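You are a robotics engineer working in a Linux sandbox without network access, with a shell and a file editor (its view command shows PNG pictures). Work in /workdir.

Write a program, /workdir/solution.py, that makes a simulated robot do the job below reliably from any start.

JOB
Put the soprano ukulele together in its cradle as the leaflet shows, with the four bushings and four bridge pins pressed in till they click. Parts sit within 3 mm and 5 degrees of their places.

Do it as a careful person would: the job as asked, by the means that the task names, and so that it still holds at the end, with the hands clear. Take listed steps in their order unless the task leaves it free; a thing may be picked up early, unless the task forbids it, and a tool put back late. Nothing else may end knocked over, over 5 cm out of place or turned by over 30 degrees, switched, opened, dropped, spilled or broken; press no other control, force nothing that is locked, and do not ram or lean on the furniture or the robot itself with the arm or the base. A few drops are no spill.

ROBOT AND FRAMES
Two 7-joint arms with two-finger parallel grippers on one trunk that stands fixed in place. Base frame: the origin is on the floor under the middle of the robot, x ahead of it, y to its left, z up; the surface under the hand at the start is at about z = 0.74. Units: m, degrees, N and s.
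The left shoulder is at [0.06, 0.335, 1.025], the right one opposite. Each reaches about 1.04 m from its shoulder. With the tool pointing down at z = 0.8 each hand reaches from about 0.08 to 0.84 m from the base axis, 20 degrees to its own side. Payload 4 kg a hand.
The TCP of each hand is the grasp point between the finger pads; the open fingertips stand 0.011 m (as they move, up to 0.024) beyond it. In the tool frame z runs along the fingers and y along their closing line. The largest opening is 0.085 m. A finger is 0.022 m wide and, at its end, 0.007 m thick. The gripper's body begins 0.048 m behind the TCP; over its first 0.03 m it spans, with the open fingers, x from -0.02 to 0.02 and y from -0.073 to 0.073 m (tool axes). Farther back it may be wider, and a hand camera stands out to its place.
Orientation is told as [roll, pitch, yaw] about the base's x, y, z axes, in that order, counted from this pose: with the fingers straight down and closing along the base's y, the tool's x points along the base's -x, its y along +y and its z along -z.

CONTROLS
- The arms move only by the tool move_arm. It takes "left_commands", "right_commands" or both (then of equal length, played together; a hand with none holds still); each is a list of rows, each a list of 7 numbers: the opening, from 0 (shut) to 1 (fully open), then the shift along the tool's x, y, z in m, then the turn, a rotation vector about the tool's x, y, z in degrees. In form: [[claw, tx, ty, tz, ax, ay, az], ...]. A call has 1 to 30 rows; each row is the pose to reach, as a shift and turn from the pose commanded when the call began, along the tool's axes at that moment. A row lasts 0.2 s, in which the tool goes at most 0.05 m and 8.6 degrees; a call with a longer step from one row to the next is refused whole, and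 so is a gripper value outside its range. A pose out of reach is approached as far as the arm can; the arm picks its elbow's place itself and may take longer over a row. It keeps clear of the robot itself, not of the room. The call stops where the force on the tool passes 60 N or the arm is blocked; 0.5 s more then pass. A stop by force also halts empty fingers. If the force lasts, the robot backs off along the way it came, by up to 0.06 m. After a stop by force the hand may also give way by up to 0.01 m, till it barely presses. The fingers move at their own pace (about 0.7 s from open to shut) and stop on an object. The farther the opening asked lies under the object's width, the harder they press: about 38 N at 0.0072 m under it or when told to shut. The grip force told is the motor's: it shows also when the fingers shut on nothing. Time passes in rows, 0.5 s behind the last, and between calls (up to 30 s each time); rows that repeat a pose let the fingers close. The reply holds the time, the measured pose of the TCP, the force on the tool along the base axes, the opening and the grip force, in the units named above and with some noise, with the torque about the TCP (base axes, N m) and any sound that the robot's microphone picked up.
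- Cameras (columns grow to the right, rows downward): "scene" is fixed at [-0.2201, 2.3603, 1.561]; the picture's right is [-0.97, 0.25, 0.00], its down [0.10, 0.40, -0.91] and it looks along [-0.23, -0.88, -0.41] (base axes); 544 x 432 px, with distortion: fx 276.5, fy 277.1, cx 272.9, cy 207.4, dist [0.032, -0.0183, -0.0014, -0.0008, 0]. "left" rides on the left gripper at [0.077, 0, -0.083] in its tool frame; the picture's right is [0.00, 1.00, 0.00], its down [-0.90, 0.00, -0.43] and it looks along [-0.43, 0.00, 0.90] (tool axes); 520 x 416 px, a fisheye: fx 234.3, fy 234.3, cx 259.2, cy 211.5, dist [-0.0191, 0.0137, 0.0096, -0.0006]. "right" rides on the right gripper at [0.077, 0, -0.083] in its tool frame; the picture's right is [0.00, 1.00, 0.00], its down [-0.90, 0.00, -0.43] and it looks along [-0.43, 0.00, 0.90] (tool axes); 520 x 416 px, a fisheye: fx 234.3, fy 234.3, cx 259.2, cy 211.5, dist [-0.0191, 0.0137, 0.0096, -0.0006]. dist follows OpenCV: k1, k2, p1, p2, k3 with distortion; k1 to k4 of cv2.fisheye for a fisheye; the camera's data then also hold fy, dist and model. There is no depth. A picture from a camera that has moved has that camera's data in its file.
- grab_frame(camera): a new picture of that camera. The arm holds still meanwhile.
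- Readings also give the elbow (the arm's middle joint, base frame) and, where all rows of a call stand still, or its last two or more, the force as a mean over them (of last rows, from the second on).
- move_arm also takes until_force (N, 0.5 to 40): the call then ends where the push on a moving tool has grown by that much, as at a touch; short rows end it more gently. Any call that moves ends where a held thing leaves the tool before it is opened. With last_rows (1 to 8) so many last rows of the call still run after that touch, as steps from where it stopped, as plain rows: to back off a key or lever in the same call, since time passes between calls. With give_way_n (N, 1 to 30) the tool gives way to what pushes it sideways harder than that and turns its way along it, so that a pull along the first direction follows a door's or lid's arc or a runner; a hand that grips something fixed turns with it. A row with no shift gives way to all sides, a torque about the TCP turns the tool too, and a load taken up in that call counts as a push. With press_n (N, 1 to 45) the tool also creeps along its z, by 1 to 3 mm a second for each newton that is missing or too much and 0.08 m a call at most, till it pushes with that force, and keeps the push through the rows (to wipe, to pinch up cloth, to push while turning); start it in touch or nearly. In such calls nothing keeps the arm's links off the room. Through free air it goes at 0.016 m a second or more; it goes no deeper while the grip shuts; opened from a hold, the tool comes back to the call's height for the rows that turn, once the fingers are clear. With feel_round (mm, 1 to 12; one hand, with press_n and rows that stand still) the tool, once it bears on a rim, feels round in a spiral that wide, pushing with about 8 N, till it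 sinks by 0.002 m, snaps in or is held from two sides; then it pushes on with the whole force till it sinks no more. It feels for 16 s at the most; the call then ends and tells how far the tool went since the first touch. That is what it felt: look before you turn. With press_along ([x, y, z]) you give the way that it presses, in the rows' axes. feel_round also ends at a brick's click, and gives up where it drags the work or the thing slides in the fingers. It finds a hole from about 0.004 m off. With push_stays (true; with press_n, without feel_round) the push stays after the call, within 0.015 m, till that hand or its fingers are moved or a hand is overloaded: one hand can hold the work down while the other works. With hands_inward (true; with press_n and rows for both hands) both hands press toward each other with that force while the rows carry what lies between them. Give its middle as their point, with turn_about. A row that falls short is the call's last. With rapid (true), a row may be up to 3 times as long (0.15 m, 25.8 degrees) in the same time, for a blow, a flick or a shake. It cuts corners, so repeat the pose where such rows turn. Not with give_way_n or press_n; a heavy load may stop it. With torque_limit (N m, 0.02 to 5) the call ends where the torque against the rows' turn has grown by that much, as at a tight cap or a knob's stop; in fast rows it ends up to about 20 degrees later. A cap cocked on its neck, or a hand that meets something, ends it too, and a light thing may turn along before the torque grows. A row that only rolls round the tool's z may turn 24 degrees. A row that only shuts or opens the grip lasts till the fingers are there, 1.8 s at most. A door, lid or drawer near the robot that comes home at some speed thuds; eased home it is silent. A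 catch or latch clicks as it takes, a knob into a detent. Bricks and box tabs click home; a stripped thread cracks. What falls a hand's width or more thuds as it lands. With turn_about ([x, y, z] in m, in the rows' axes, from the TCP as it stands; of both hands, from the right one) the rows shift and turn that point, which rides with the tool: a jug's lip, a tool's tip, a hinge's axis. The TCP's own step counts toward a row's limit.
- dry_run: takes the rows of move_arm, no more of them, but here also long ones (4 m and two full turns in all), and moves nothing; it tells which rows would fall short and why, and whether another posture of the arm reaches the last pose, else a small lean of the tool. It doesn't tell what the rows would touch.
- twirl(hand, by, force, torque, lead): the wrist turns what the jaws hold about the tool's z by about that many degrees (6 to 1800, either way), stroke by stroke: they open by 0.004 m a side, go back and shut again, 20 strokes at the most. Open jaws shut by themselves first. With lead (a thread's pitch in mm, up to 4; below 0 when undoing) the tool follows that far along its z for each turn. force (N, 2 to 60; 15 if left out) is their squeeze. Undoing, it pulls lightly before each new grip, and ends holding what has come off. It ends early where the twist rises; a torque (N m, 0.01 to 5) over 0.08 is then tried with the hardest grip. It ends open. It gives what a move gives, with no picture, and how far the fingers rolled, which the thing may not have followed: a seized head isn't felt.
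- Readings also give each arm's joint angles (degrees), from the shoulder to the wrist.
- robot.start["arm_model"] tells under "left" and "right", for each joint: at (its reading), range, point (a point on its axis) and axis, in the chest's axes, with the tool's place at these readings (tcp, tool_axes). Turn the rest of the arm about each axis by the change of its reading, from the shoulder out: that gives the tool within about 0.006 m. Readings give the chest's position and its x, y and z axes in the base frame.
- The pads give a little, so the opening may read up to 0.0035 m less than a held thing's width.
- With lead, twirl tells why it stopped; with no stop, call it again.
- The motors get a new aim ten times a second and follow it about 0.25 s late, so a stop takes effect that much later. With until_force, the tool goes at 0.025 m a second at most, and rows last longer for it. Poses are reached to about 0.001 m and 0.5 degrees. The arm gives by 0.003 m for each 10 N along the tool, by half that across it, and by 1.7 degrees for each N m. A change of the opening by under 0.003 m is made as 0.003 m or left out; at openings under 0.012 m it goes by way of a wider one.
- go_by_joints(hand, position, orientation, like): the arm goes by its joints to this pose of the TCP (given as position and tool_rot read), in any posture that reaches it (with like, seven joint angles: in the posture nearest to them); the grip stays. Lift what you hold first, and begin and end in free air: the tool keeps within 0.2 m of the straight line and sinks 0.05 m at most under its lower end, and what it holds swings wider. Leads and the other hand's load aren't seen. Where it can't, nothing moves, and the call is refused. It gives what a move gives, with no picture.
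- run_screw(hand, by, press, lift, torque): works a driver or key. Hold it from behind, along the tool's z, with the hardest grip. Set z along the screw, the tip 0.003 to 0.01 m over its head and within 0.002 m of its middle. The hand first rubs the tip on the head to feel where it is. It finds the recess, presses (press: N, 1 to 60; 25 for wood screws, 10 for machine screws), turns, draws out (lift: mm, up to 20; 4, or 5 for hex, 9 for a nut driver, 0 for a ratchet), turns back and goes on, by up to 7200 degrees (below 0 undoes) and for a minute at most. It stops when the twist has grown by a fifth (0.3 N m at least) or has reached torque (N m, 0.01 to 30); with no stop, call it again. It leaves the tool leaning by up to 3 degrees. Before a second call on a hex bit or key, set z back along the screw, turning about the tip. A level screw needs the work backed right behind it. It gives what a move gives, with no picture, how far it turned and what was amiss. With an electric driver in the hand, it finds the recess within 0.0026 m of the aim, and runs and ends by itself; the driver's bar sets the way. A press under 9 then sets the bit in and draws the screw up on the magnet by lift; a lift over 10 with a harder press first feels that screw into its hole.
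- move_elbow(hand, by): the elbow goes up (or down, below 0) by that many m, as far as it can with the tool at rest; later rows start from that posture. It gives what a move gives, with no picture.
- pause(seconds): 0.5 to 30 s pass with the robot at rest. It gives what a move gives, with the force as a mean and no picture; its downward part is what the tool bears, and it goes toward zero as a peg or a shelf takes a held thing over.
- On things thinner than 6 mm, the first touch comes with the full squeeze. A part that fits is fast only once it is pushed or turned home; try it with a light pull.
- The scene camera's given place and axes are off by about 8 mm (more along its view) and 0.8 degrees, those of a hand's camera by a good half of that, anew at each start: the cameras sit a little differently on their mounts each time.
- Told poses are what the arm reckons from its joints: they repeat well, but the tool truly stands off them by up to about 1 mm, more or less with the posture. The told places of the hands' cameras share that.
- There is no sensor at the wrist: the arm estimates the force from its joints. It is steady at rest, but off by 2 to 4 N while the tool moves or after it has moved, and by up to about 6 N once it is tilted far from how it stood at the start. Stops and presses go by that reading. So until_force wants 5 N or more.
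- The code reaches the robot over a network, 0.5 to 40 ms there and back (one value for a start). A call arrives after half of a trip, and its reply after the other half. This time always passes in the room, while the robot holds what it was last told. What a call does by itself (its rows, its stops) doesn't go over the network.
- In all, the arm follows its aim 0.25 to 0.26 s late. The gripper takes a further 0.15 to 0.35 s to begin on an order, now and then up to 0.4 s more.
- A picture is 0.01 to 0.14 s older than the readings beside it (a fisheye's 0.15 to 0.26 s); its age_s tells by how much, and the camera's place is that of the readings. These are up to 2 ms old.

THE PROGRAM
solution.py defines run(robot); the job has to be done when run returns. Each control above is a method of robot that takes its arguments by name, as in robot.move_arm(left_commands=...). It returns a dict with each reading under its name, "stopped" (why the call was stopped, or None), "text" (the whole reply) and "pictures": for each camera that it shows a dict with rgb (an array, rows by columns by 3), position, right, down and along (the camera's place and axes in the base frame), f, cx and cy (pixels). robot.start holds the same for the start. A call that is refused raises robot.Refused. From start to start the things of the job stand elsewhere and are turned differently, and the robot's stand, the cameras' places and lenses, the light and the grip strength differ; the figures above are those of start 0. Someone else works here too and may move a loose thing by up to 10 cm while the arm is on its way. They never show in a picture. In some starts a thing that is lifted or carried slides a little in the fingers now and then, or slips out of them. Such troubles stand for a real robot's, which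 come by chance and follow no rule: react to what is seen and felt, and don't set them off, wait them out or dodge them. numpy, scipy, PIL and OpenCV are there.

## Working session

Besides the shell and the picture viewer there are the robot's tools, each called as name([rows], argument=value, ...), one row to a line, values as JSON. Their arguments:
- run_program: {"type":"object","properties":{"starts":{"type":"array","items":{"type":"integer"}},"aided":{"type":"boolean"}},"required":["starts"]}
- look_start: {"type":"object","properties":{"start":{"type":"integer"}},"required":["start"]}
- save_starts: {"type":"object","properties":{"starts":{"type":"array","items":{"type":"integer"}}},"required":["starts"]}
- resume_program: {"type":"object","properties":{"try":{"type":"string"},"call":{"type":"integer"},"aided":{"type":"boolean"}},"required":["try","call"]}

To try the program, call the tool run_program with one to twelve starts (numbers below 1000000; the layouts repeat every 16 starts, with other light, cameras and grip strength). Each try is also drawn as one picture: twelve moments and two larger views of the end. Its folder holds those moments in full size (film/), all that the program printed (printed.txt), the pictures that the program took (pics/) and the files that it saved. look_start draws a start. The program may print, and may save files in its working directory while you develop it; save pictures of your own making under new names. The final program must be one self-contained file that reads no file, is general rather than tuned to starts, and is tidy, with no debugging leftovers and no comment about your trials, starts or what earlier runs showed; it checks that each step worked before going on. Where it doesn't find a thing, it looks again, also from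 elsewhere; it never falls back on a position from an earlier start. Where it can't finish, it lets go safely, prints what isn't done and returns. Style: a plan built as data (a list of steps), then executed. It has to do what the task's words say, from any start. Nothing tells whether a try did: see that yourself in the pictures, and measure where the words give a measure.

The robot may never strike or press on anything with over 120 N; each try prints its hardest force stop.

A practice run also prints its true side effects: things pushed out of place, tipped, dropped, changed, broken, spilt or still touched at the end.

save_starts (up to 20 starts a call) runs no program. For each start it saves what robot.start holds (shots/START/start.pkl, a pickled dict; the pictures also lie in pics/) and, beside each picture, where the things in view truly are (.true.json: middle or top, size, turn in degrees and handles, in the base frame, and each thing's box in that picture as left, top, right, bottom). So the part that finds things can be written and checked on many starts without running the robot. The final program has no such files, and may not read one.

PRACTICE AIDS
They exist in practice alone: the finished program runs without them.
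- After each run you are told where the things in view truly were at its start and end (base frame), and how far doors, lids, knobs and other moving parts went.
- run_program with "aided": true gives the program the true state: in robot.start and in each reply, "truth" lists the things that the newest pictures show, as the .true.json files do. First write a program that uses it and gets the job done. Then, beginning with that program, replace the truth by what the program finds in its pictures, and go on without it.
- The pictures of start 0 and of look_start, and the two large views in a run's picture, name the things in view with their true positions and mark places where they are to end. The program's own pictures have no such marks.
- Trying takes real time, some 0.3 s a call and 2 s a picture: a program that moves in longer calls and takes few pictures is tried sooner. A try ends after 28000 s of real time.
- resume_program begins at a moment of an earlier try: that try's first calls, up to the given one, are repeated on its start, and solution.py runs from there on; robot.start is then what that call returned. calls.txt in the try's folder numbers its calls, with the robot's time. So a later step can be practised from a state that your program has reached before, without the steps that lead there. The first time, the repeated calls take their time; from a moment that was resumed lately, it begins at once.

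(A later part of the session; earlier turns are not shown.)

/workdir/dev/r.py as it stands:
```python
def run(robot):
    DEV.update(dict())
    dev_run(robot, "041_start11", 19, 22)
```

```bash
cd /workdir; cat src/33_kit.py src/35_search.py
```

```text
# ---------------------------------------------------------------- the parts and the workboard

# Mixes of the logarithms of red, green and blue in which a material stands out in any light. A wood is told by
# a band of values, given with its soft ends; the others by being above a least value and their surroundings.
Tint = namedtuple("Tint", "mix least band", defaults=(0, None))
PALE, YELLOW = Tint((0, 0, 1), least=4.25), Tint((0, 0.7, -0.7))
DARK_BROWN = Tint((2.2, -2.8, 0.15), band=(-1.75, -1.45, -0.9, -0.6))
RED_BROWN = Tint((2.2, -2.8, 0.15), band=(-1.3, -0.9, 3, 4))


def ring(radius, x, y, first):
    """Offsets (x, y, spin) at a point and round it."""
    return [(x, y, 0)] + [(x + radius * np.cos(a), y + radius * np.sin(a), 0)
                          for a in np.radians(first + np.array([0, 180, 60, 240, 120, 300]))]


def grid(xs, ys, spins, count):
    """So many offsets (x, y, spin) mixed from some values of each, which are given with the likeliest first."""
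    return sorted(product(xs, ys, spins),
                  key=lambda o: 2 * xs.index(o[0]) + ys.index(o[1]) + 2 * spins.index(o[2]))[:count]


@dataclass(eq=False)
class Kind:
    """A kind of part: how it looks, how it may lie and how it is held."""
    name: str
    side: str               # the hand that fits it
    count: int
    shape: Shape
    tint: Tint
    grip: tuple             # x, y, z of the fingertips' middle and the yaw of the tool
    width: float            # between the fingers
    holders: tuple = ()     # where the workboard's holders take it, in the body's frame
    tip: float = 0.0        # how far it is tipped about its x when it is taken
    lyings: tuple = (0,)    # how far it may be tipped about its x when it lies about
    period: int = 360       # the turn about its z that leaves it the same, 0 if any does
    least: float = 0.5      # the share of its edges that pictures have to confirm
    in_hand: Shape = None   # how it looks between the fingers, if that is different
    telltale: Shape = None  # edges that show only if it is the right way up
    glints: tuple = ()      # pale details that could be taken for small parts
    tries: tuple = (ring(1.1, 0, 0, 0),) * 2     # rounds of offsets at which it is tried in its place
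    righted: "Kind" = None  # if it has toppled: what it becomes by a quarter turn that brings its y up

    @property
    def long(self):
        return np.ptp(self.shape.corners[:, 1]) > 100

    @property
    def slides(self):
        """Shifts along a part over which its looks change little."""
        if self.long:
            return [shift(y=y) for y in (0, -8, 8, -16, 16, -24, 24)]
        return [shift(x=x) for x in ((0, -7, 7, -13, 13) if np.ptp(self.shape.corners[:, 0]) > 30 else (0,))]

    @property
    def height_doubt(self):
        """How far its height may differ from that of lying flat on what is under it."""
        return 1.5 if self.long else 0.4

    @property
    def thin(self):
        """Whether the fingertips have to go down to the floor for it."""
        return self.grip[2] + self.lying(self.tip)[2, 3] < 0.6

    @property
    def odds(self):
        """A bonus for fitting pictures the right way up, which is the likeliest."""
        return 0 if self.righted else 0.08

    @property
    def forms(self):
        """The ways in which it may stand, or have toppled."""
        return [kind for kind in KINDS + TOPPLED if kind.name == self.name]

    def lying(self, tip):
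        """Its pose when it lies tipped on a floor, with its middle over the origin."""
        corners = apply(turn(X, tip), self.shape.corners)
        middle = (corners.min(0) + corners.max(0)) / 2
        return shift(-middle[0], -middle[1], -corners[:, 2].min()) @ turn(X, tip)

    def toppled(self, shape, depth, period):
        """The same part a quarter turn farther from upright; it is held with its next foot just out of the fingers."""
        return replace(self, shape=shape, grip=(0, shape.corners[:, 1].min() + 12.5, -depth, -90), period=period,
                       width=min(np.ptp(shape.corners[:, 0]), 72), holders=(), telltale=None, righted=self)


BODIES = Kind("body", None, 1, BODY, None, None, None)
NECKS = Kind("neck", "right", 1, NECK, RED_BROWN, (0, -95, -14, -90), 38.0, [(144.8, -108.1, -15.1)], lyings=(0, 4),
             least=0.6, glints=[solid.corners for solid in NECK_KEYS + NECK_DOWELS + NECK_POSTS])
FRETBOARDS = Kind("fretboard", "left", 1, FRETBOARD, DARK_BROWN, (0, 110, -4.3, 90), 40.0, [(152, -45.7, -40)],
                  least=0.55, glints=[prism([(21, y - 1), (21, y + 1)], 1, 0) for y in FRETS])
NUTS = Kind("nut", "right", 1, bone_block(34, 4.9, 11), PALE, (0, 0, -4.5, 180), 5.2, [(142, -425.6, -36.3)], period=180,
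            in_hand=held_bone_block(34, 4.9, 11),
            tries=(grid([0], [-0.2, 0.25, -0.65, 0.7, -1.1], [0, 0.9, -0.9], 12),) * 2)
BUSHINGS = Kind("bushing", "right", 4, BUSHING, YELLOW, (0, 0, -4.5, 180), 12.3,
                [(-53, -390.6, -40.1), (-23, -435.6, -40.1), (7, -390.6, -40.1), (37, -435.6, -40.1)], period=0,
                tries=(ring(1.1, -0.5, 0, 180),) * 2)
BRIDGES = Kind("bridge", "left", 1, BRIDGE, DARK_BROWN, (0, 0, -6.5, 180), 26.0, [(137, 239.4, -39.1)], least=0.35,
               telltale=SADDLE_SLOT)
SADDLES = Kind("saddle", "left", 1, bone_block(53.6, 2.9, 10), PALE, (0, 0, -4, 180), 3.2, [(-23, 199.4, -37.3)],
               period=180, in_hand=held_bone_block(53.6, 2.9, 10),
               tries=(grid([-0.2, 0.6, -1], [0, 0.5, -0.5, 1, -1], [0, -0.7, 0.7], 24),) * 2)
PINS = Kind("pin", "left", 4, PIN, PALE, (0, -7, -3.6, 90), 7.0, tip=83, lyings=(83,), period=0, least=0.55,
            in_hand=HELD_PIN, tries=(ring(0.9, 0, 0.8, 90), ring(1.3, 0, 0.8, 0)))
KINDS = [NECKS, FRETBOARDS, BRIDGES, NUTS, SADDLES, BUSHINGS, PINS]

TOPPLED = [NUTS.toppled(bone_block(34, 11, 4.9), 4.5, 180), SADDLES.toppled(bone_block(53.6, 10, 2.9), 2.7, 180),
           BUSHINGS.toppled(tumbled(BUSHING, -90), 10, 360), BRIDGES.toppled(tumbled(BRIDGE, -90), 16, 360)]
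TOPPLED += [TOPPLED[2].toppled(tumbled(BUSHING, 180, BUSHING.marks), 4.5, 0),
            TOPPLED[3].toppled(tumbled(BRIDGE, 180, [circle(x, -5, 2.2, 10, RED, RISE) for x in STRINGS]), 6.5, 360)]


@dataclass(eq=False)
class Part:
    """One part, and where it was last seen."""
    kind: Kind
    pose: np.ndarray
    fitted: bool = False
    sureness: float = 1.0

    @property
    def middle(self):
        return apply(self.pose, self.kind.shape.middle)

    def overlaps(self, other):
        """Whether both would be one and the same part."""
        return other.kind.name == self.kind.name and norm(other.middle - self.middle) < 0.8 * self.kind.forms[0].width


def box(x0, x1, y0, y1):
    return np.array([(x0, y0), (x1, y0), (x1, y1), (x0, y1)], float)


def disc(radius, x=0.0, y=0.0):
    return lathed([(radius, 0)], x, y)[:, :2]


def both_sides(half_outline):
    return np.vstack([half_outline, np.array(half_outline)[::-1] * (-1, 1)])


# Outlines and heights, in the body's frame, of the workboard and what is fixed to it.
BOARD, TABLE = -55.2, -68.2
FIXTURES = [
    (box(-98.5, 202, -471, 288), BOARD),
    (both_sides(BODY_OUTLINE), 0),
    *[(disc(5.5, side * x, y), -35) for side in (-1, 1) for x, y in ((91.5, 107), (46, 162), (60.5, 10), (64, -46))],
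    (box(-7, 7, -317, -276), -13.5),
    (box(138, 152, -350, -308), -28),
    *[(box(x - 4, x + 4, -106, -94), -47) for x in (131.5, 158.5)],
    *[(box(124, 180, y - 4, y + 4), -45) for y in (-13, 127)],
    (box(134, 150, -434, -417), -47),
    *[(disc(4, x, y), -47) for x, y, _ in BUSHINGS.holders],
    *[(box(x - 4, x + 4, 222, 257), -47) for x in (117, 157)],
    (box(-35, -11, 191, 208), -47),
    (box(-81.7, 54.3, 239, 259), -46.5),
]


# Ranges of x and y: the zone that is clear of the leaflet and the things beyond the workboard's ends, and a wider one.
WORKSPACE, TABLETOP = ((-280, 245), (-570, 460)), ((-400, 245), (-620, 575))


class Relief:
    """A map of how high the workboard, its fixtures and some parts stand in a zone of the table."""

    CELL, CORNER, SIZE = 0.5, np.array([-320, -640]), np.array([1280, 2360])

    def __init__(self, board, parts, zone=WORKSPACE):
        self.board, self.parts, self.zone = board, parts, np.array(zone)
        outlines = list(FIXTURES)
        for part in parts:
            outlines += [(hull(corners), corners[:, 2].max())
                         for corners in part.kind.shape.solids_at(inv(board) @ part.pose)]
        self.heights = np.full(self.SIZE[::-1], TABLE, np.float32)
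        for outline, top in sorted(outlines, key=lambda item: item[1]):
            cv2.fillPoly(self.heights, [np.int32((outline - self.CORNER) / self.CELL * 16)], float(top), shift=4)

    def under(self, points):
        """The height in the room of what lies under some points."""
        cells = np.rint((apply(inv(self.board), points)[..., :2] - self.CORNER) / self.CELL)
        cells = np.clip(cells, 0, self.SIZE - 1).astype(int)
        return self.heights[cells[..., 1], cells[..., 0]] + self.board[2, 3]

    def gap(self, points):
        """By how much the lowest of some points clears what is under it."""
        return (points[..., 2] - self.under(points)).min(-1)

    def buries(self, part, share):
        """Whether more than a share of a part would be inside of something else."""
        points = apply(part.pose, part.kind.shape.bulk)
        return (points[:, 2] < self.under(points) - 4).mean() > share

    def leaves_room(self, tool, opening):
        """Whether a hand would stand clear of everything, the leaflet behind the workboard included."""
        points = apply(tool, hand_underside(opening))
        x, _, z = apply(inv(self.board), points).T
        return self.gap(points) > -2 and (x < 226 + 0.4 * (z - TABLE)).all()

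    def in_sight(self, eye, point):
        return self.gap(point + np.arange(8, 120)[:, None] * unit(eye - point)) > 0

    def covers(self, points):
        """Whether points lie in its zone."""
        flat = apply(inv(self.board), points)[..., :2]
        return ((self.zone[:, 0] < flat) & (flat < self.zone[:, 1])).all(-1)


# ---------------------------------------------------------------- searching in pictures

class Plot:
    """A level rectangle of the room, divided into square cells, on which pictures are laid out."""

    def __init__(self, frame, x_range, y_range, cell):
        self.frame, self.cell, self.corner = frame, cell, np.array([x_range[0], y_range[0]], float)
        x, y = np.meshgrid(np.arange(*x_range, cell), np.arange(*y_range, cell))
        self.points = apply(frame, np.dstack([x, y, 0 * x]))

    def place(self, column, row, yaw=0.0):
        return self.frame @ shift(*(self.corner + np.array([column, row]) * self.cell)) @ turn(Z, yaw)

    def stencil(self, polygons, yaw, rim):
        """Some polygons turned about their origin, and a band of a width round them."""
        size = int((max(norm(np.array(p)).max() for p in polygons) + rim) / self.cell) + 2
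        inner = np.zeros((2 * size + 1,) * 2, np.uint8)
        for polygon in polygons:
            corners = np.array(polygon) @ turn(Z, yaw)[:2, :2].T / self.cell + size
            cv2.fillPoly(inner, [np.int32(corners * 16)], 1, shift=4)
        distance = cv2.distanceTransform(1 - inner, cv2.DIST_L2, 3) * self.cell
        return np.float32(inner), np.float32((distance > 0) & (distance <= rim))

    def best(self, scores, yaws, count, apart):
        """The best places in a stack of score maps, one map for each yaw: (score, pose)."""
        top, found = np.max(scores, 0), []
        for _ in range(count):
            row, column = np.unravel_index(top.argmax(), top.shape)
            yaw = yaws[np.argmax([s[row, column] for s in scores])]
            found.append((float(top[row, column]), self.place(column, row, yaw)))
            cv2.circle(top, (int(column), int(row)), int(apart / self.cell), -9, -1)
        return found


def mean_under(stencil, values, seen):
    """The mean of the seen values under a stencil, wherever it is put; unseen parts count for little."""
    total, area = (cv2.filter2D(np.float32(a), -1, stencil, borderType=cv2.BORDER_CONSTANT)
                   for a in (values * seen, seen))
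    return total / np.maximum(area, 0.6 * stencil.sum())


def spot_body(view, height, near=None):
    """The likeliest place of the pale top with its dark sound hole: (score, pose)."""
    if near is None:
        plot, yaws = Plot(shift(z=height), (200, 1000), (-550, 550), 3.0), np.arange(-180, 180, 6)
    else:
        plot, yaws = Plot(near, (-130, 130), (-120, 200), 1.0), np.arange(-6, 7, 1.5)
    colours, seen = view.colours(plot.points)
    light = np.log(colours[..., 0] + colours[..., 1] + 8)
    light -= np.median(light[seen])
    hole, ring = plot.stencil([disc(19)], 0, 32)
    darkness = mean_under(ring, light, seen) - mean_under(hole, light, seen)
    scores = []
    for yaw in yaws:
        top, round_it = plot.stencil([both_sides(BODY_OUTLINE)], yaw, 15)
        paleness = mean_under(top, light, seen) - mean_under(round_it, light, seen)
        scores.append(np.minimum(paleness + 0.3 * darkness, 2 * darkness))
    return plot.best(scores, yaws, 1, 50)[0]


Patch = namedtuple("Patch", "score pose view masked kind lying")


def likeness(colours, seen, tint, breadth):
    """How much each cell of a picture looks like a material, from 0 to 1; a part is so many cells broad at most."""
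    values = cv2.GaussianBlur(np.float32(np.log(colours + 6) @ tint.mix), (0, 0), 0.7)
    values[~seen] = 9
    if tint.band:
        return np.float32(np.interp(values, tint.band, (0, 1, 1, 0)))
    values, window = np.maximum(values, tint.least), np.ones((int(breadth) | 1,) * 2, np.uint8)
    return np.minimum((values - cv2.morphologyEx(values, cv2.MORPH_OPEN, window)) / 0.4, 1) * seen


def spot(view, kind, lying, relief, floor, reach, count):
    """Scores and poses of patches that have a part's colour and outline, near a point of a floor."""
    corners = apply(lying, kind.shape.corners)
    breadth, length = np.sort(np.ptp(corners[:, :2], axis=0))
    cell = float(np.clip(length / 60, 1.2, 4))
    plot = Plot(pose(floor + 0.7 * corners[:, 2].max() * Z), (-reach, reach), (-reach, reach), cell)
    colours, seen = view.colours(plot.points)
    like = likeness(colours, seen & relief.covers(plot.points), kind.tint, (breadth + 12) / cell)
    outlines = [hull(apply(lying, solid.corners)) for solid in kind.shape.solids if solid not in NECK_KEYS]
    yaws = np.arange(0, 360, np.degrees(6 * cell / length))
    if kind.period == 180 or length < breadth + 1:
        yaws = yaws[yaws < (kind.period or 1)]
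    scores = []
    for yaw in yaws:
        inner, rim = plot.stencil(outlines, yaw, 3 + cell)
        scores.append(cv2.filter2D(like, -1, inner / inner.sum() - rim / rim.sum(), borderType=cv2.BORDER_CONSTANT))
    return [found for found in plot.best(scores, yaws, count, 0.4 * length + 4) if found[0] > 0.2]


def lookalikes(kind, relief, decoys):
    """Solids round all that is known and could be taken for a part of a kind."""
    solids = [apply(relief.board, lathed([(34, 0)]))]
    for part in relief.parts + [decoy for decoy in decoys if decoy.kind.name == kind.name]:
        if part.kind.tint == kind.tint:
            solids += part.kind.shape.solids_at(part.pose)
        elif not kind.tint.band:
            solids += [apply(part.pose, corners) for corners in part.kind.glints]
    return solids


def patches_of(views, kind, count, relief, decoys, centre, reach):
    """What looks like a part of a kind, on the workboard or on top of the instrument; the best first."""
    patches = []
    for view in views:
        masked = view.behind(lookalikes(kind, relief, decoys))
        for form, tip, level in product(kind.forms, kind.lyings, (BOARD, 0)):
            floor = np.r_[view.camera[:2, 3] if centre is None else centre[:2], relief.board[2, 3] + level]
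            patches += [Patch(score, place, view, masked, form, form.lying(tip))
                        for score, place in spot(masked, form, form.lying(tip), relief, floor, reach, count)
                        if kind.long or relief.under(place[:3, 3]) > floor[2] - 20]
    return sorted(patches, key=lambda patch: -patch.score)


def shows(patch, part):
    """Whether a patch lies on the picture of a part."""
    outline = hull(patch.view.pixels(apply(part.pose, part.kind.shape.corners)))
    return cv2.pointPolygonTest(np.float32(outline), patch.view.pixels(patch.pose[:3, 3]).tolist(), True) > -3


def on_floor(patch, floor=None):
    """The poses, either way round, in which a part would lie on a floor and be seen as a patch."""
    eye, top = patch.view.camera[:3, 3], 0.7 * apply(patch.lying, patch.kind.shape.corners)[:, 2].max()
    sight = patch.pose[:3, 3] - eye
    middle = patch.pose[:3, 3] if floor is None else eye + sight * (floor + top - eye[2]) / sight[2]
    flips = (0, 180) if patch.kind.period == 360 or patch.kind is PINS else (0,)
    return [pose(middle - top * Z, patch.pose[:3, :3]) @ turn(Z, flip) @ patch.lying for flip in flips]


def settlings(patch, relief):
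    """The poses in which a part would rest on something and be seen as a patch."""
    floors = np.unique(relief.under(Plot(pose(patch.pose[:3, 3]), (-90, 90), (-90, 90), 2.5).points).round())
    return [place for floor in floors for place in on_floor(patch, floor)
            if (abs(relief.under(apply(place, patch.kind.shape.bulk)) - floor) < 1.5).mean() > 0.08
            and not relief.buries(Part(patch.kind, place), 0.4)]


def witnesses(views, point, relief):
    """The pictures that have a point in sight, the nearest first."""
    able = [v for v in views if v.sees(apply(inv(v.camera), point)) and relief.in_sight(v.camera[:3, 3], point)]
    return sorted(able, key=lambda view: norm(view.camera[:3, 3] - point))


def confirm(views, kind, guess):
    return best_fit(views, kind.shape, guess, kind.slides, [3, 3, kind.height_doubt, 0.3, 0.3, 5], (7, 5, 3, 2, 2))


def in_holders(views, kind, relief):
    """The parts of a kind that some pictures show in the workboard's holders."""
    found = []
    for holder in kind.holders:
        guess = relief.board @ shift(*holder)
        able = witnesses(views, apply(guess, kind.shape.middle * (1, 1, 0)), relief)
        seen = able and confirm(able[:2], kind, guess)
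        if seen and seen.score > kind.least:
            found.append(Part(kind, seen.pose))
    return found


def sift(views, kind, seeds):
    """The pose, level or not, in which a long part best covers its colour in some pictures.

    Poses are scattered round some seeds, and then ever more closely round the best of them.
    """
    edges = kind.shape.outline(kind.shape.middle + 1000 * Z)[0]
    probes = np.vstack([(edges.points + side * edges.outward)[::2] for side in (-4, 4)]) - kind.shape.middle
    maps = []
    for view in views:
        rays = view.rays(np.dstack(np.meshgrid(*map(np.arange, view.hidden.shape[::-1]))))
        seen = view.sees(400 * rays @ view.camera[:3, :3])
        like = likeness(view.rgb * view.hand.balance, seen, kind.tint, 0)
        maps.append(cv2.GaussianBlur(np.float32(np.where(seen, like, 0.5)), (0, 0), 1.3))
    poses, chance = np.array(seeds) @ pose(kind.shape.middle), np.random.default_rng(0)
    for scale in (1, 1, 0.6, 0.4, 0.25, 0.15):
        steps = chance.normal(0, scale, (1200, 6)) * (5, 15, 10, 10, 10, 3)
        poses = np.vstack([poses, [poses[k % len(poses)] @ nudge(step) for k, step in enumerate(steps)]])
        scores = 0
        for view, like in zip(views, maps):
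            local = inv(view.camera) @ poses
            px = np.float32(view.lens(probes @ local[:, :3, :3].transpose(0, 2, 1) + local[:, None, :3, 3]))
            inside, outside = np.hsplit(cv2.remap(like, px[..., 0], px[..., 1], cv2.INTER_LINEAR, borderValue=0.5), 2)
            scores = scores + (inside - outside).mean(1)
        poses = poses[np.argsort(-scores)[:30]]
    return poses[0] @ pose(-kind.shape.middle)


def long_part(patches, relief):
    """The long part that some patches show, if any; it may lean on something."""
    kind, views = patches[0].kind, list(dict.fromkeys(patch.view for patch in patches))
    guess = sift(list(dict.fromkeys(patch.masked for patch in patches)), kind,
                 [place for patch in patches for place in on_floor(patch)])
    starts = [about(kind.shape.middle, turn(Z, flip)) @ slide for flip in (0, 180) for slide in kind.slides[:3]]
    seen = best_fit(witnesses(views, apply(guess, kind.shape.middle), relief)[:2] or views, kind.shape, guess, starts,
                    [3, 3, 3, 3, 8, 2], (7, 5, 3, 2, 2), guess @ pose(kind.shape.middle))
    return [Part(kind, seen.pose, sureness=patches[0].score * seen.score)] * bool(seen.score > kind.least)


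def lying_about(views, kind, wanted, relief, decoys=(), centre=None, reach=260):
    """Up to so many parts of a kind that some pictures show and that are not known yet, the surest first."""
    patches = patches_of(views, kind, 1 if kind.long else wanted + 5, relief, decoys, centre, reach)
    if patches and kind.long:
        return long_part(patches[:6], relief)
    found = []
    while patches and (len(found) < wanted or patches[0].score > found[wanted - 1].sureness):
        first = patches[0]
        alike = [p for p in patches if p.view is first.view
                 and norm(p.view.pixels(p.pose[:3, 3]) - p.view.pixels(first.pose[:3, 3])) < 10]
        patches = [p for p in patches if not any(p is q for q in alike)]
        others = [view for view in views if view is not first.view]
        fits = [(confirm([first.view] + witnesses(others, apply(guess, patch.kind.shape.middle), relief)[:1],
                         patch.kind, guess), patch.kind) for patch in alike for guess in settlings(patch, relief)]
        fits = [(seen, form) for seen, form in fits if not relief.buries(Part(form, seen.pose), 0.2)]
        if not fits:
            continue
        best, form = max(fits, key=lambda item: item[0].score + item[1].odds)
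        part = Part(form, best.pose, sureness=first.score * best.score)
        if (best.score > kind.least and relief.covers(part.middle + 22 * X)
                and first.masked.sees(apply(inv(first.view.camera), part.middle))
                and not any(part.overlaps(other) for other in relief.parts)):
            patches = [p for p in patches if not shows(p, part)]
            found = sorted(found + [part], key=lambda item: -item.sureness)
    return found[:wanted]
```

```bash
cd /workdir; cat dev/harness.py dev/r_drop.py dev/build.sh dev/go.sh; cat runs/044_start99/printed.txt | head -40; ls runs/044_start99 runs/044_start99/pics
```

```text
# ---- dev harness
import pickle as _pk, time as _tm, traceback as _tb, sys as _sys, io as _io
np.set_printoptions(precision=2, suppress=True, linewidth=200)
LOG = []; DEV = {}; _NOTES = open('notes.txt', 'w'); _R = {}; _TRACE = open('trace.txt', 'w')
def _fmt(a):
    if isinstance(a, (float, np.floating)): return '%.2f' % a
    return str(a)
def note(*a):
    a = list(a)
    for i, x in enumerate(a):
        if isinstance(x, Fit):
            G = a[i + 1]; axes = a[i + 2] if len(a) > i + 2 else G
            a = a[:i] + [as_six(inv(axes) @ x.pose @ inv(G) @ axes), x.scores, '#%d' % (len(LOG) - 1)]
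            LOG[-1].setdefault('fits', []).append((a[0], a[1], x.pose, G)); break
    r = _R.get('r')
    _NOTES.write('%4d %6.1f ' % (r.n if r else 0, r.t if r else 0) + ' '.join(map(_fmt, a)) + '\n'); _NOTES.flush()
_print = print
def print(*a):
    if not DEV.get('quiet') or a[0].startswith('Could'): _print(*a)
    note('PRINT', *a)
def _logged_look(self):
    g = self.robot.grab_frame(camera=self.side)
    view = View(g['pictures'][self.side], self)
    self.tool = view.tool
    view.entry = dict(side=self.side, pic=g['pictures'][self.side], gap=self.gap, truth=g.get('truth'), mount=self.mount, told_mount=self.told_mount, balance=self.balance, t=self.reply.get('t'), n=len(LOG))
    LOG.append(view.entry)
    return view
Hand.look = _logged_look
def dump(**more):
    _pk.dump((LOG, more), open('log.pkl', 'wb'))
def truth(reply, name):
    return [(t['centre'], t['yaw'], t['tilt']) for t in reply.get('truth') or [] if name in t['name']]
class _Counting:
    """wraps the robot: counts calls, notes sounds and stops"""
    def __init__(s, robot): s._r = robot; s.n = 0; s.t = 0; s.start = robot.start; s.Refused = robot.Refused; _R['r'] = s
    def __getattr__(s, k):
        f = getattr(s._r, k)
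        def g(*a, **kw):
            r = f(*a, **kw); s.n += 1; s.t = r.get('t', s.t)
            ex = [l[:230] for l in r['text'].split('\n') if not l.startswith(('left_', 'right_', 'chest', 't:')) and 'joints allow' not in l and 'changed by as much' not in l and k != 'grab_frame']
            if ex: note('   >', *ex)
            side = 'left' if 'left_commands' in kw or kw.get('hand') == 'left' else 'right'
            if k != 'grab_frame':
                rows = kw.get(side + '_commands', [[0]])
                _TRACE.write('%4d %6.1f %s %s rows %d open %.1f %s | pos %s rot %s gap %.1f grip %.0f F %s elb %.0f j %s\n' % (s.n, s.t, k[:5], side[0], len(rows), rows[-1][0] * 85,
                    {a: b for a, b in kw.items() if a in ('until_force', 'press_n')} or '', np.array(r[side + '_position']) * 1000, np.array(r[side + '_tool_rot']),
                    r[side + '_finger_gap'] * 1000, r[side + '_grip_force'], np.array(r[side + '_ft_force']), r[side + '_elbow'][2] * 1000, np.round(r[side + '_joint angles']).astype(int))); _TRACE.flush()
            return r
        return g
def _kinds(): return {k.name: k for k in KINDS + [BODIES]} | {k.name + str(k.forms.index(k)): k for k in TOPPLED}
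def _kname(k): return k.name + (str(k.forms.index(k)) if k.righted else '')
def save_state(b, plan, name):
    P = lambda p: (_kname(p.kind), p.pose, p.fitted)
    d = dict(board=b.board, body=b.body.pose if b.body else None, parts=[P(p) for p in b.parts], call=_R['r'].n,
             joints={s[0]: b.parts.index(s[2].part) for s in plan if s[1] is Work.assemble and s[2].part in b.parts},
             hands={k: {a: v for a, v in h.__dict__.items() if a not in ('robot', 'reply', 'first_view', 'arm', 'load')} | {'arm': h.arm.__dict__} for k, h in b.hands.items()})
    _pk.dump(d, open('state_%s.pkl' % name, 'wb'))
def load_state(robot, plan, path):
    d = _pk.load(open(path, 'rb')); b = Work.__new__(Work); K = _kinds()
    b.board = d['board']; b.body = None if d['body'] is None else Part(BODIES, d['body'], True); b.doubts = []; b.views = []; b.done = []; b.failed = []
    b.parts = [Part(K[n], T, f) for n, T, f in d['parts']]; b.hands = {}; robot.n = d['call']
    for s in plan:
        if s[0] in d['joints']: s[2].part = b.parts[d['joints'][s[0]]]; b.done += [s[2]] * s[2].part.fitted
    r = robot.pause(seconds=0.5)
    for k, hd in d['hands'].items():
        h = Hand.__new__(Hand); h.__dict__.update(hd); h.arm = Arm.__new__(Arm); h.arm.__dict__.update(hd['arm']); h.robot = robot; h.load = h.held = None; h.read(r); b.hands[k] = h
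    return b
class _Dropped(BaseException): pass
_play = Hand.play
def _dropping_play(self, path, gain=0.4, **options):
    """dev only: opens the fingers after so many rows of a carry"""
    k = DEV.get('rows')
    if k is None or not self.load: return _play(self, path, gain, **options)
    if options: k = 0; path = [self.aim]
    if k >= len(path):
        DEV['rows'] -= len(path); return _play(self, path, gain, **options)
    k = min(k, 26); DEV['rows'] = None; path = (path + [path[-1]] * 4)[:k + 4]
    rows = [[(self.opening if i < k else min(self.gap + 12, 85)) / 85, *(as_six(inv(self.aim) @ T) * [0.001, 0.001, 0.001, 1, 1, 1]).tolist()] for i, T in enumerate(path)]
    self.read(self.robot.move_arm(**{self.side + '_commands': rows})); self.aim = self.tool; part = self.load; self.load = None; self.opening = self.gap
    raise _Dropped(self, part)
Hand.play = _dropping_play
_insert = Work.insert
def _flagged_insert(self, hand, joint):
    todo = DEV.get('drop', {}).get(joint.name)
    if todo is not None and DEV.pop('pending', None): note('RECOVERED', joint.name)
    if todo:
        if joint.name in DEV.setdefault('origin', {}): self.go(hand, shift(z=15) @ DEV['origin'][joint.name] @ inv(hand.held))
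        else: DEV['origin'][joint.name] = hand.tool @ hand.held
        DEV['rows'] = todo.pop(0)
    try: return _insert(self, hand, joint)
    finally: DEV['rows'] = None
Work.insert = _flagged_insert
def _with_drops(action, work, *a):
    while True:
        try: return action(work, *a)
        except _Dropped as d:
            DEV['pending'] = True; work.recover(*d.args, Lost('DROPPED'))
def _truths(name, entries, board):
    T = {}
    for e in entries:
        for t in e['truth'] or []:
            if t['name'].endswith(name): T[tuple(apply(inv(board), np.array(t['centre']) * 1000).round().astype(int).tolist())] = (round(t['yaw'] + 90), t['tilt'])
    return T
def _belief(w, p): return '%s %s yaw %.0f sure %.2f' % (_kname(p.kind), apply(inv(w.board), p.middle).round(), heading(p.pose[:, 0]), p.sureness)
_search = Work.search_near
def _noted_search(self, kind, point):
    n = len(self.parts); k = len(LOG); t0 = _tm.time(); _search(self, kind, point)
    note('SEARCH', [_belief(self, p) for p in self.parts[n:]], 'truth', _truths(kind.name, LOG[k:], self.board), '#%d' % (k + 1), 'views', len(LOG) - k, 'real %.0f' % (_tm.time() - t0))
Work.search_near = _noted_search
_locate = Work.locate
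def _noted_locate(self, kind):
    n = len(self.parts); k = len(LOG)
    try: _locate(self, kind)
    finally:
        if len(LOG) > k: note('STOCK', [_belief(self, p) for p in self.parts[n:]], 'truth', _truths(kind.name, LOG[k:], self.board), '#%d' % (len(LOG) - 1))
Work.locate = _noted_locate
_examine = Work.examine
def _noted_examine(self, hand, part):
    try: return _examine(self, hand, part)
    finally:
        T = _truths(part.kind.name, LOG[-2:], self.board); c = apply(inv(self.board), part.middle)
        if T and (part.sureness < 1 or part.kind.righted): note('BELIEF', _belief(self, part), 'truth', min(T.items(), key=lambda i: norm(np.array(i[0]) - c)), '#%d' % (len(LOG) - 1))
Work.examine = _noted_examine
def spoil(work, kind, turns, aside=True):
    """dev only: turns the next part of a kind over, by so many quarter turns, and forgets it"""
    hand = work.take_hand(kind.side); part = min(work.loose(kind), key=lambda p: work.awkwardness(hand, p))
    forms = kind.forms
    for k in range(turns):
        if len(forms) == 3: part.kind = replace(forms[2] if k == 0 else forms[1], righted=forms[1] if k == 0 else forms[2])
        else: part.kind = forms[0].toppled(forms[0].shape, 6, 180); part.kind.righted = forms[1]
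        grip = work.choose_grip(hand, part); work.take(hand, part, grip); work.turn_over(hand)
    if aside:
        grip = work.choose_grip(hand, part); work.take(hand, part, grip); work.lay_aside(hand)
    work.parts.remove(part); work.search_near(kind, part.middle)
def rel(A, B): return as_six(inv(A) @ B)
def dev_run(robot, resume=None, first=0, last=99):
    """resume: run folder whose state before step `first` is loaded"""
    robot = _Counting(robot); plan = make_plan(); t0 = _tm.time()
    work = load_state(robot, plan, '/workdir/runs/%s/state_%02d.pkl' % (resume, first)) if resume else Work(robot)
    try:
        for n, (what, action, *arguments) in enumerate(plan):
            if first <= n <= last and n not in DEV.get("skip", ()):
                if n >= 6: save_state(work, plan, '%02d' % n)
                note('==== step', n, what, 'real %.0f' % (_tm.time() - t0))
                if n in DEV.get('spoil', {}): spoil(work, arguments[0].kind, *DEV['spoil'][n])
                def traced(*a):
                    try: _with_drops(action, *a)
                    except Exception as e:
                        if not isinstance(e, Trouble): note(_tb.format_exc())
                        raise
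                if not attempt(work, what, traced, *arguments) and (not (DEV.get('drop') or DEV.get('spoil')) or n in (7, 8, 14)): break
                if action is Work.take_stock: note([(p.kind.name, rel(work.board, p.pose)[:3].round().tolist(), round(p.sureness, 2)) for p in work.parts if p.sureness < 1])
        save_state(work, plan, '%02d' % (min(last, len(plan) - 1) + 1))
    except Exception:
        note(_tb.format_exc()); _print('step', n, _tb.format_exc()[-120:])
    finally:
        dump(body=work.board)
    return work, plan
def run(robot):
    rng = np.random.default_rng(int(abs(sum(robot.start['left_position'])) * 1e4) + SEED)
    DEV['drop'] = {k: rng.integers(0, top, n).tolist() for k, (n, top) in PLAN.items()}
    DEV['skip'] = SKIP; DEV['quiet'] = True; note('DROPS', DEV['drop'])
    dev_run(robot, None, 0, LAST)
SEED = 2
PLAN = {'the neck': (1, 16), 'the fretboard': (2, 16), 'the nut': (1, 16), 'bushing 1': (2, 14), 'the bridge': (1, 16), 'the saddle': (2, 14), 'pin 1': (2, 30)}
SKIP, LAST = (11, 12, 13), 16
#!/bin/bash
# usage: build.sh upto extra...
cd /workdir; up=$1; shift
files=$(ls src/[0-9]*.py | awk -v u=$up '{n=substr($0,5,2); if (n<=u) print}')
cat $files "$@" > solution.py; python3 -m py_compile solution.py && wc -l solution.py
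#!/bin/bash
# usage: go.sh [run first [last [DEV]]]
cd /workdir
if [ -z "$1" ]; then printf 'def run(robot):\n    dev_run(robot)\n' > dev/r.py
else R=$(ls -d runs/$1* | head -1); [ -d runs/$1 ] && R=runs/$1; R=$(basename $R)
printf 'def run(robot):\n    DEV.update(%s)\n    dev_run(robot, "%s", %d, %d)\n' "${4:-dict()}" $R $2 ${3:-99} > dev/r.py
python3 -c "import pickle;print('$R', 'call', pickle.load(open('runs/$R/state_%02d.pkl'%$2,'rb'))['call'])"; fi
dev/build.sh 90 dev/harness.py dev/r.py
Could not tune the right camera: the right camera's views of the body do not agree.
Could not tune the right camera: the right camera's views of the body do not agree.
Could not fit the neck: it went wrong every time.
Could not fit the neck: it went wrong every time.
runs/044_start99:
calls.txt
film
film.png
log.pkl
notes.txt
pics
printed.txt
solution.py
state_06.pkl
state_07.pkl
state_17.pkl
trace.txt

runs/044_start99/pics:
000_left.json
000_left.png
000_right.json
000_right.png
000_scene.json
000_scene.png
013_left.json
013_left.png
016_left.json
016_left.png
020_left.json
020_left.png
024_left.json
024_left.png
028_left.json
028_left.png
032_left.json
032_left.png
036_left.json
036_left.png
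039_left.json
039_left.png
053_right.json
053_right.png
057_right.json
057_right.png
060_right.json
060_right.png
064_right.json
064_right.png
085_right.json
085_right.png
089_right.json
089_right.png
092_right.json
092_right.png
096_right.json
096_right.png
1001_right.json
1001_right.png
1007_right.json
1007_right.png
1010_right.json
1010_right.png
1013_right.json
1013_right.png
1016_right.json
1016_right.png
1020_right.json
1020_right.png
1023_right.json
1023_right.png
1026_right.json
1026_right.png
1029_right.json
1029_right.png
1033_right.json
1033_right.png
1039_right.json
1039_right.png
1042_right.json
1042_right.png
1045_right.json
1045_right.png
1048_right.json
1048_right.png
111_right.json
111_right.png
114_right.json
114_right.png
118_right.json
118_right.png
121_right.json
121_right.png
125_right.json
125_right.png
131_right.json
131_right.png
135_right.json
135_right.png
138_right.json
138_right.png
141_right.json
141_right.png
146_right.json
146_right.png
149_right.json
149_right.png
153_right.json
153_right.png
156_right.json
156_right.png
160_right.json
160_right.png
166_right.json
166_right.png
170_right.json
170_right.png
173_right.json
173_right.png
176_right.json
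176_right.png
181_right.json
181_right.png
184_right.json
184_right.png
187_right.json
187_right.png
191_right.json
191_right.png
198_left.json
198_left.png
201_left.json
201_left.png
204_left.json
204_left.png
207_left.json
207_left.png
214_right.json
214_right.png
217_right.json
217_right.png
221_right.json
221_right.png
224_right.json
224_right.png
227_right.json
227_right.png
234_right.json
234_right.png
237_right.json
237_right.png
240_right.json
240_right.png
243_right.json
243_right.png
248_right.json
248_right.png
251_right.json
251_right.png
254_right.json
254_right.png
258_right.json
258_right.png
261_right.json
261_right.png
267_right.json
267_right.png
271_right.json
271_right.png
274_right.json
274_right.png
277_right.json
277_right.png
281_right.json
281_right.png
285_right.json
285_right.png
288_right.json
288_right.png
291_right.json
291_right.png
298_left.json
298_left.png
301_left.json
301_left.png
304_left.json
304_left.png
307_left.json
307_left.png
314_right.json
314_right.png
317_right.json
317_right.png
320_right.json
320_right.png
323_right.json
323_right.png
326_right.json
326_right.png
333_right.json
333_right.png
336_right.json
336_right.png
339_right.json
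339_right.png
342_right.json
342_right.png
347_right.json
347_right.png
350_right.json
350_right.png
353_right.json
353_right.png
356_right.json
356_right.png
359_right.json
359_right.png
366_right.json
366_right.png
369_right.json
369_right.png
372_right.json
372_right.png
375_right.json
375_right.png
379_right.json
379_right.png
383_right.json
383_right.png
386_right.json
386_right.png
389_right.json
389_right.png
395_left.json
395_left.png
398_left.json
398_left.png
402_left.json
402_left.png
405_left.json
405_left.png
411_right.json
411_right.png
414_right.json
414_right.png
417_right.json
417_right.png
420_right.json
420_right.png
424_right.json
424_right.png
430_right.json
430_right.png
433_right.json
433_right.png
436_right.json
436_right.png
439_right.json
439_right.png
443_right.json
443_right.png
447_right.json
447_right.png
450_right.json
450_right.png
453_right.json
453_right.png
456_right.json
456_right.png
462_right.json
462_right.png
465_right.json
465_right.png
469_right.json
469_right.png
472_right.json
472_right.png
476_right.json
476_right.png
479_right.json
479_right.png
482_right.json
482_right.png
485_right.json
485_right.png
492_left.json
492_left.png
495_left.json
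495_left.png
498_left.json
498_left.png
501_left.json
501_left.png
507_right.json
507_right.png
510_right.json
510_right.png
513_right.json
513_right.png
517_right.json
517_right.png
520_right.json
520_right.png
526_right.json
526_right.png
529_right.json
529_right.png
532_right.json
532_right.png
535_right.json
535_right.png
539_right.json
539_right.png
543_right.json
543_right.png
546_right.json
546_right.png
549_right.json
549_right.png
552_right.json
552_right.png
558_right.json
558_right.png
561_right.json
561_right.png
564_right.json
564_right.png
567_right.json
567_right.png
580_right.json
580_right.png
583_right.json
583_right.png
586_right.json
586_right.png
589_right.json
589_right.png
595_left.json
595_left.png
598_left.json
598_left.png
602_left.json
602_left.png
605_left.json
605_left.png
611_right.json
611_right.png
614_right.json
614_right.png
617_right.json
617_right.png
620_right.json
620_right.png
623_right.json
623_right.png
629_right.json
629_right.png
633_right.json
633_right.png
636_right.json
636_right.png
639_right.json
639_right.png
643_right.json
643_right.png
646_right.json
646_right.png
649_right.json
649_right.png
652_right.json
652_right.png
655_right.json
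655_right.png
661_right.json
661_right.png
665_right.json
665_right.png
668_right.json
668_right.png
671_right.json
671_right.png
675_right.json
675_right.png
678_right.json
678_right.png
681_right.json
681_right.png
684_right.json
684_right.png
690_left.json
690_left.png
693_left.json
693_left.png
696_left.json
696_left.png
700_left.json
700_left.png
706_right.json
706_right.png
709_right.json
709_right.png
712_right.json
712_right.png
715_right.json
715_right.png
718_right.json
718_right.png
724_right.json
724_right.png
727_right.json
727_right.png
730_right.json
730_right.png
733_right.json
733_right.png
738_right.json
738_right.png
741_right.json
741_right.png
744_right.json
744_right.png
747_right.json
747_right.png
750_right.json
750_right.png
756_right.json
756_right.png
759_right.json
759_right.png
762_right.json
762_right.png
765_right.json
765_right.png
770_right.json
770_right.png
773_right.json
773_right.png
776_right.json
776_right.png
779_right.json
779_right.png
785_left.json
785_left.png
788_left.json
788_left.png
791_left.json
791_left.png
794_left.json
794_left.png
800_right.json
800_right.png
803_right.json
803_right.png
807_right.json
807_right.png
810_right.json
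810_right.png
813_right.json
813_right.png
819_right.json
819_right.png
822_right.json
822_right.png
825_right.json
825_right.png
828_right.json
828_right.png
832_right.json
832_right.png
835_right.json
835_right.png
838_right.json
838_right.png
841_right.json
841_right.png
844_right.json
844_right.png
851_right.json
851_right.png
854_right.json
854_right.png
857_right.json
857_right.png
860_right.json
860_right.png
864_right.json
864_right.png
867_right.json
867_right.png
870_right.json
870_right.png
873_right.json
873_right.png
879_left.json
879_left.png
882_left.json
882_left.png
885_left.json
885_left.png
889_left.json
889_left.png
895_right.json
895_right.png
898_right.json
898_right.png
901_right.json
901_right.png
904_right.json
904_right.png
907_right.json
907_right.png
913_right.json
913_right.png
916_right.json
916_right.png
919_right.json
919_right.png
922_right.json
922_right.png
926_right.json
926_right.png
929_right.json
929_right.png
933_right.json
933_right.png
936_right.json
936_right.png
939_right.json
939_right.png
945_right.json
945_right.png
948_right.json
948_right.png
951_right.json
951_right.png
954_right.json
954_right.png
958_right.json
958_right.png
961_right.json
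961_right.png
964_right.json
964_right.png
967_right.json
967_right.png
973_left.json
973_left.png
976_left.json
976_left.png
980_left.json
980_left.png
983_left.json
983_left.png
989_right.json
989_right.png
992_right.json
992_right.png
995_right.json
995_right.png
998_right.json
998_right.png
```

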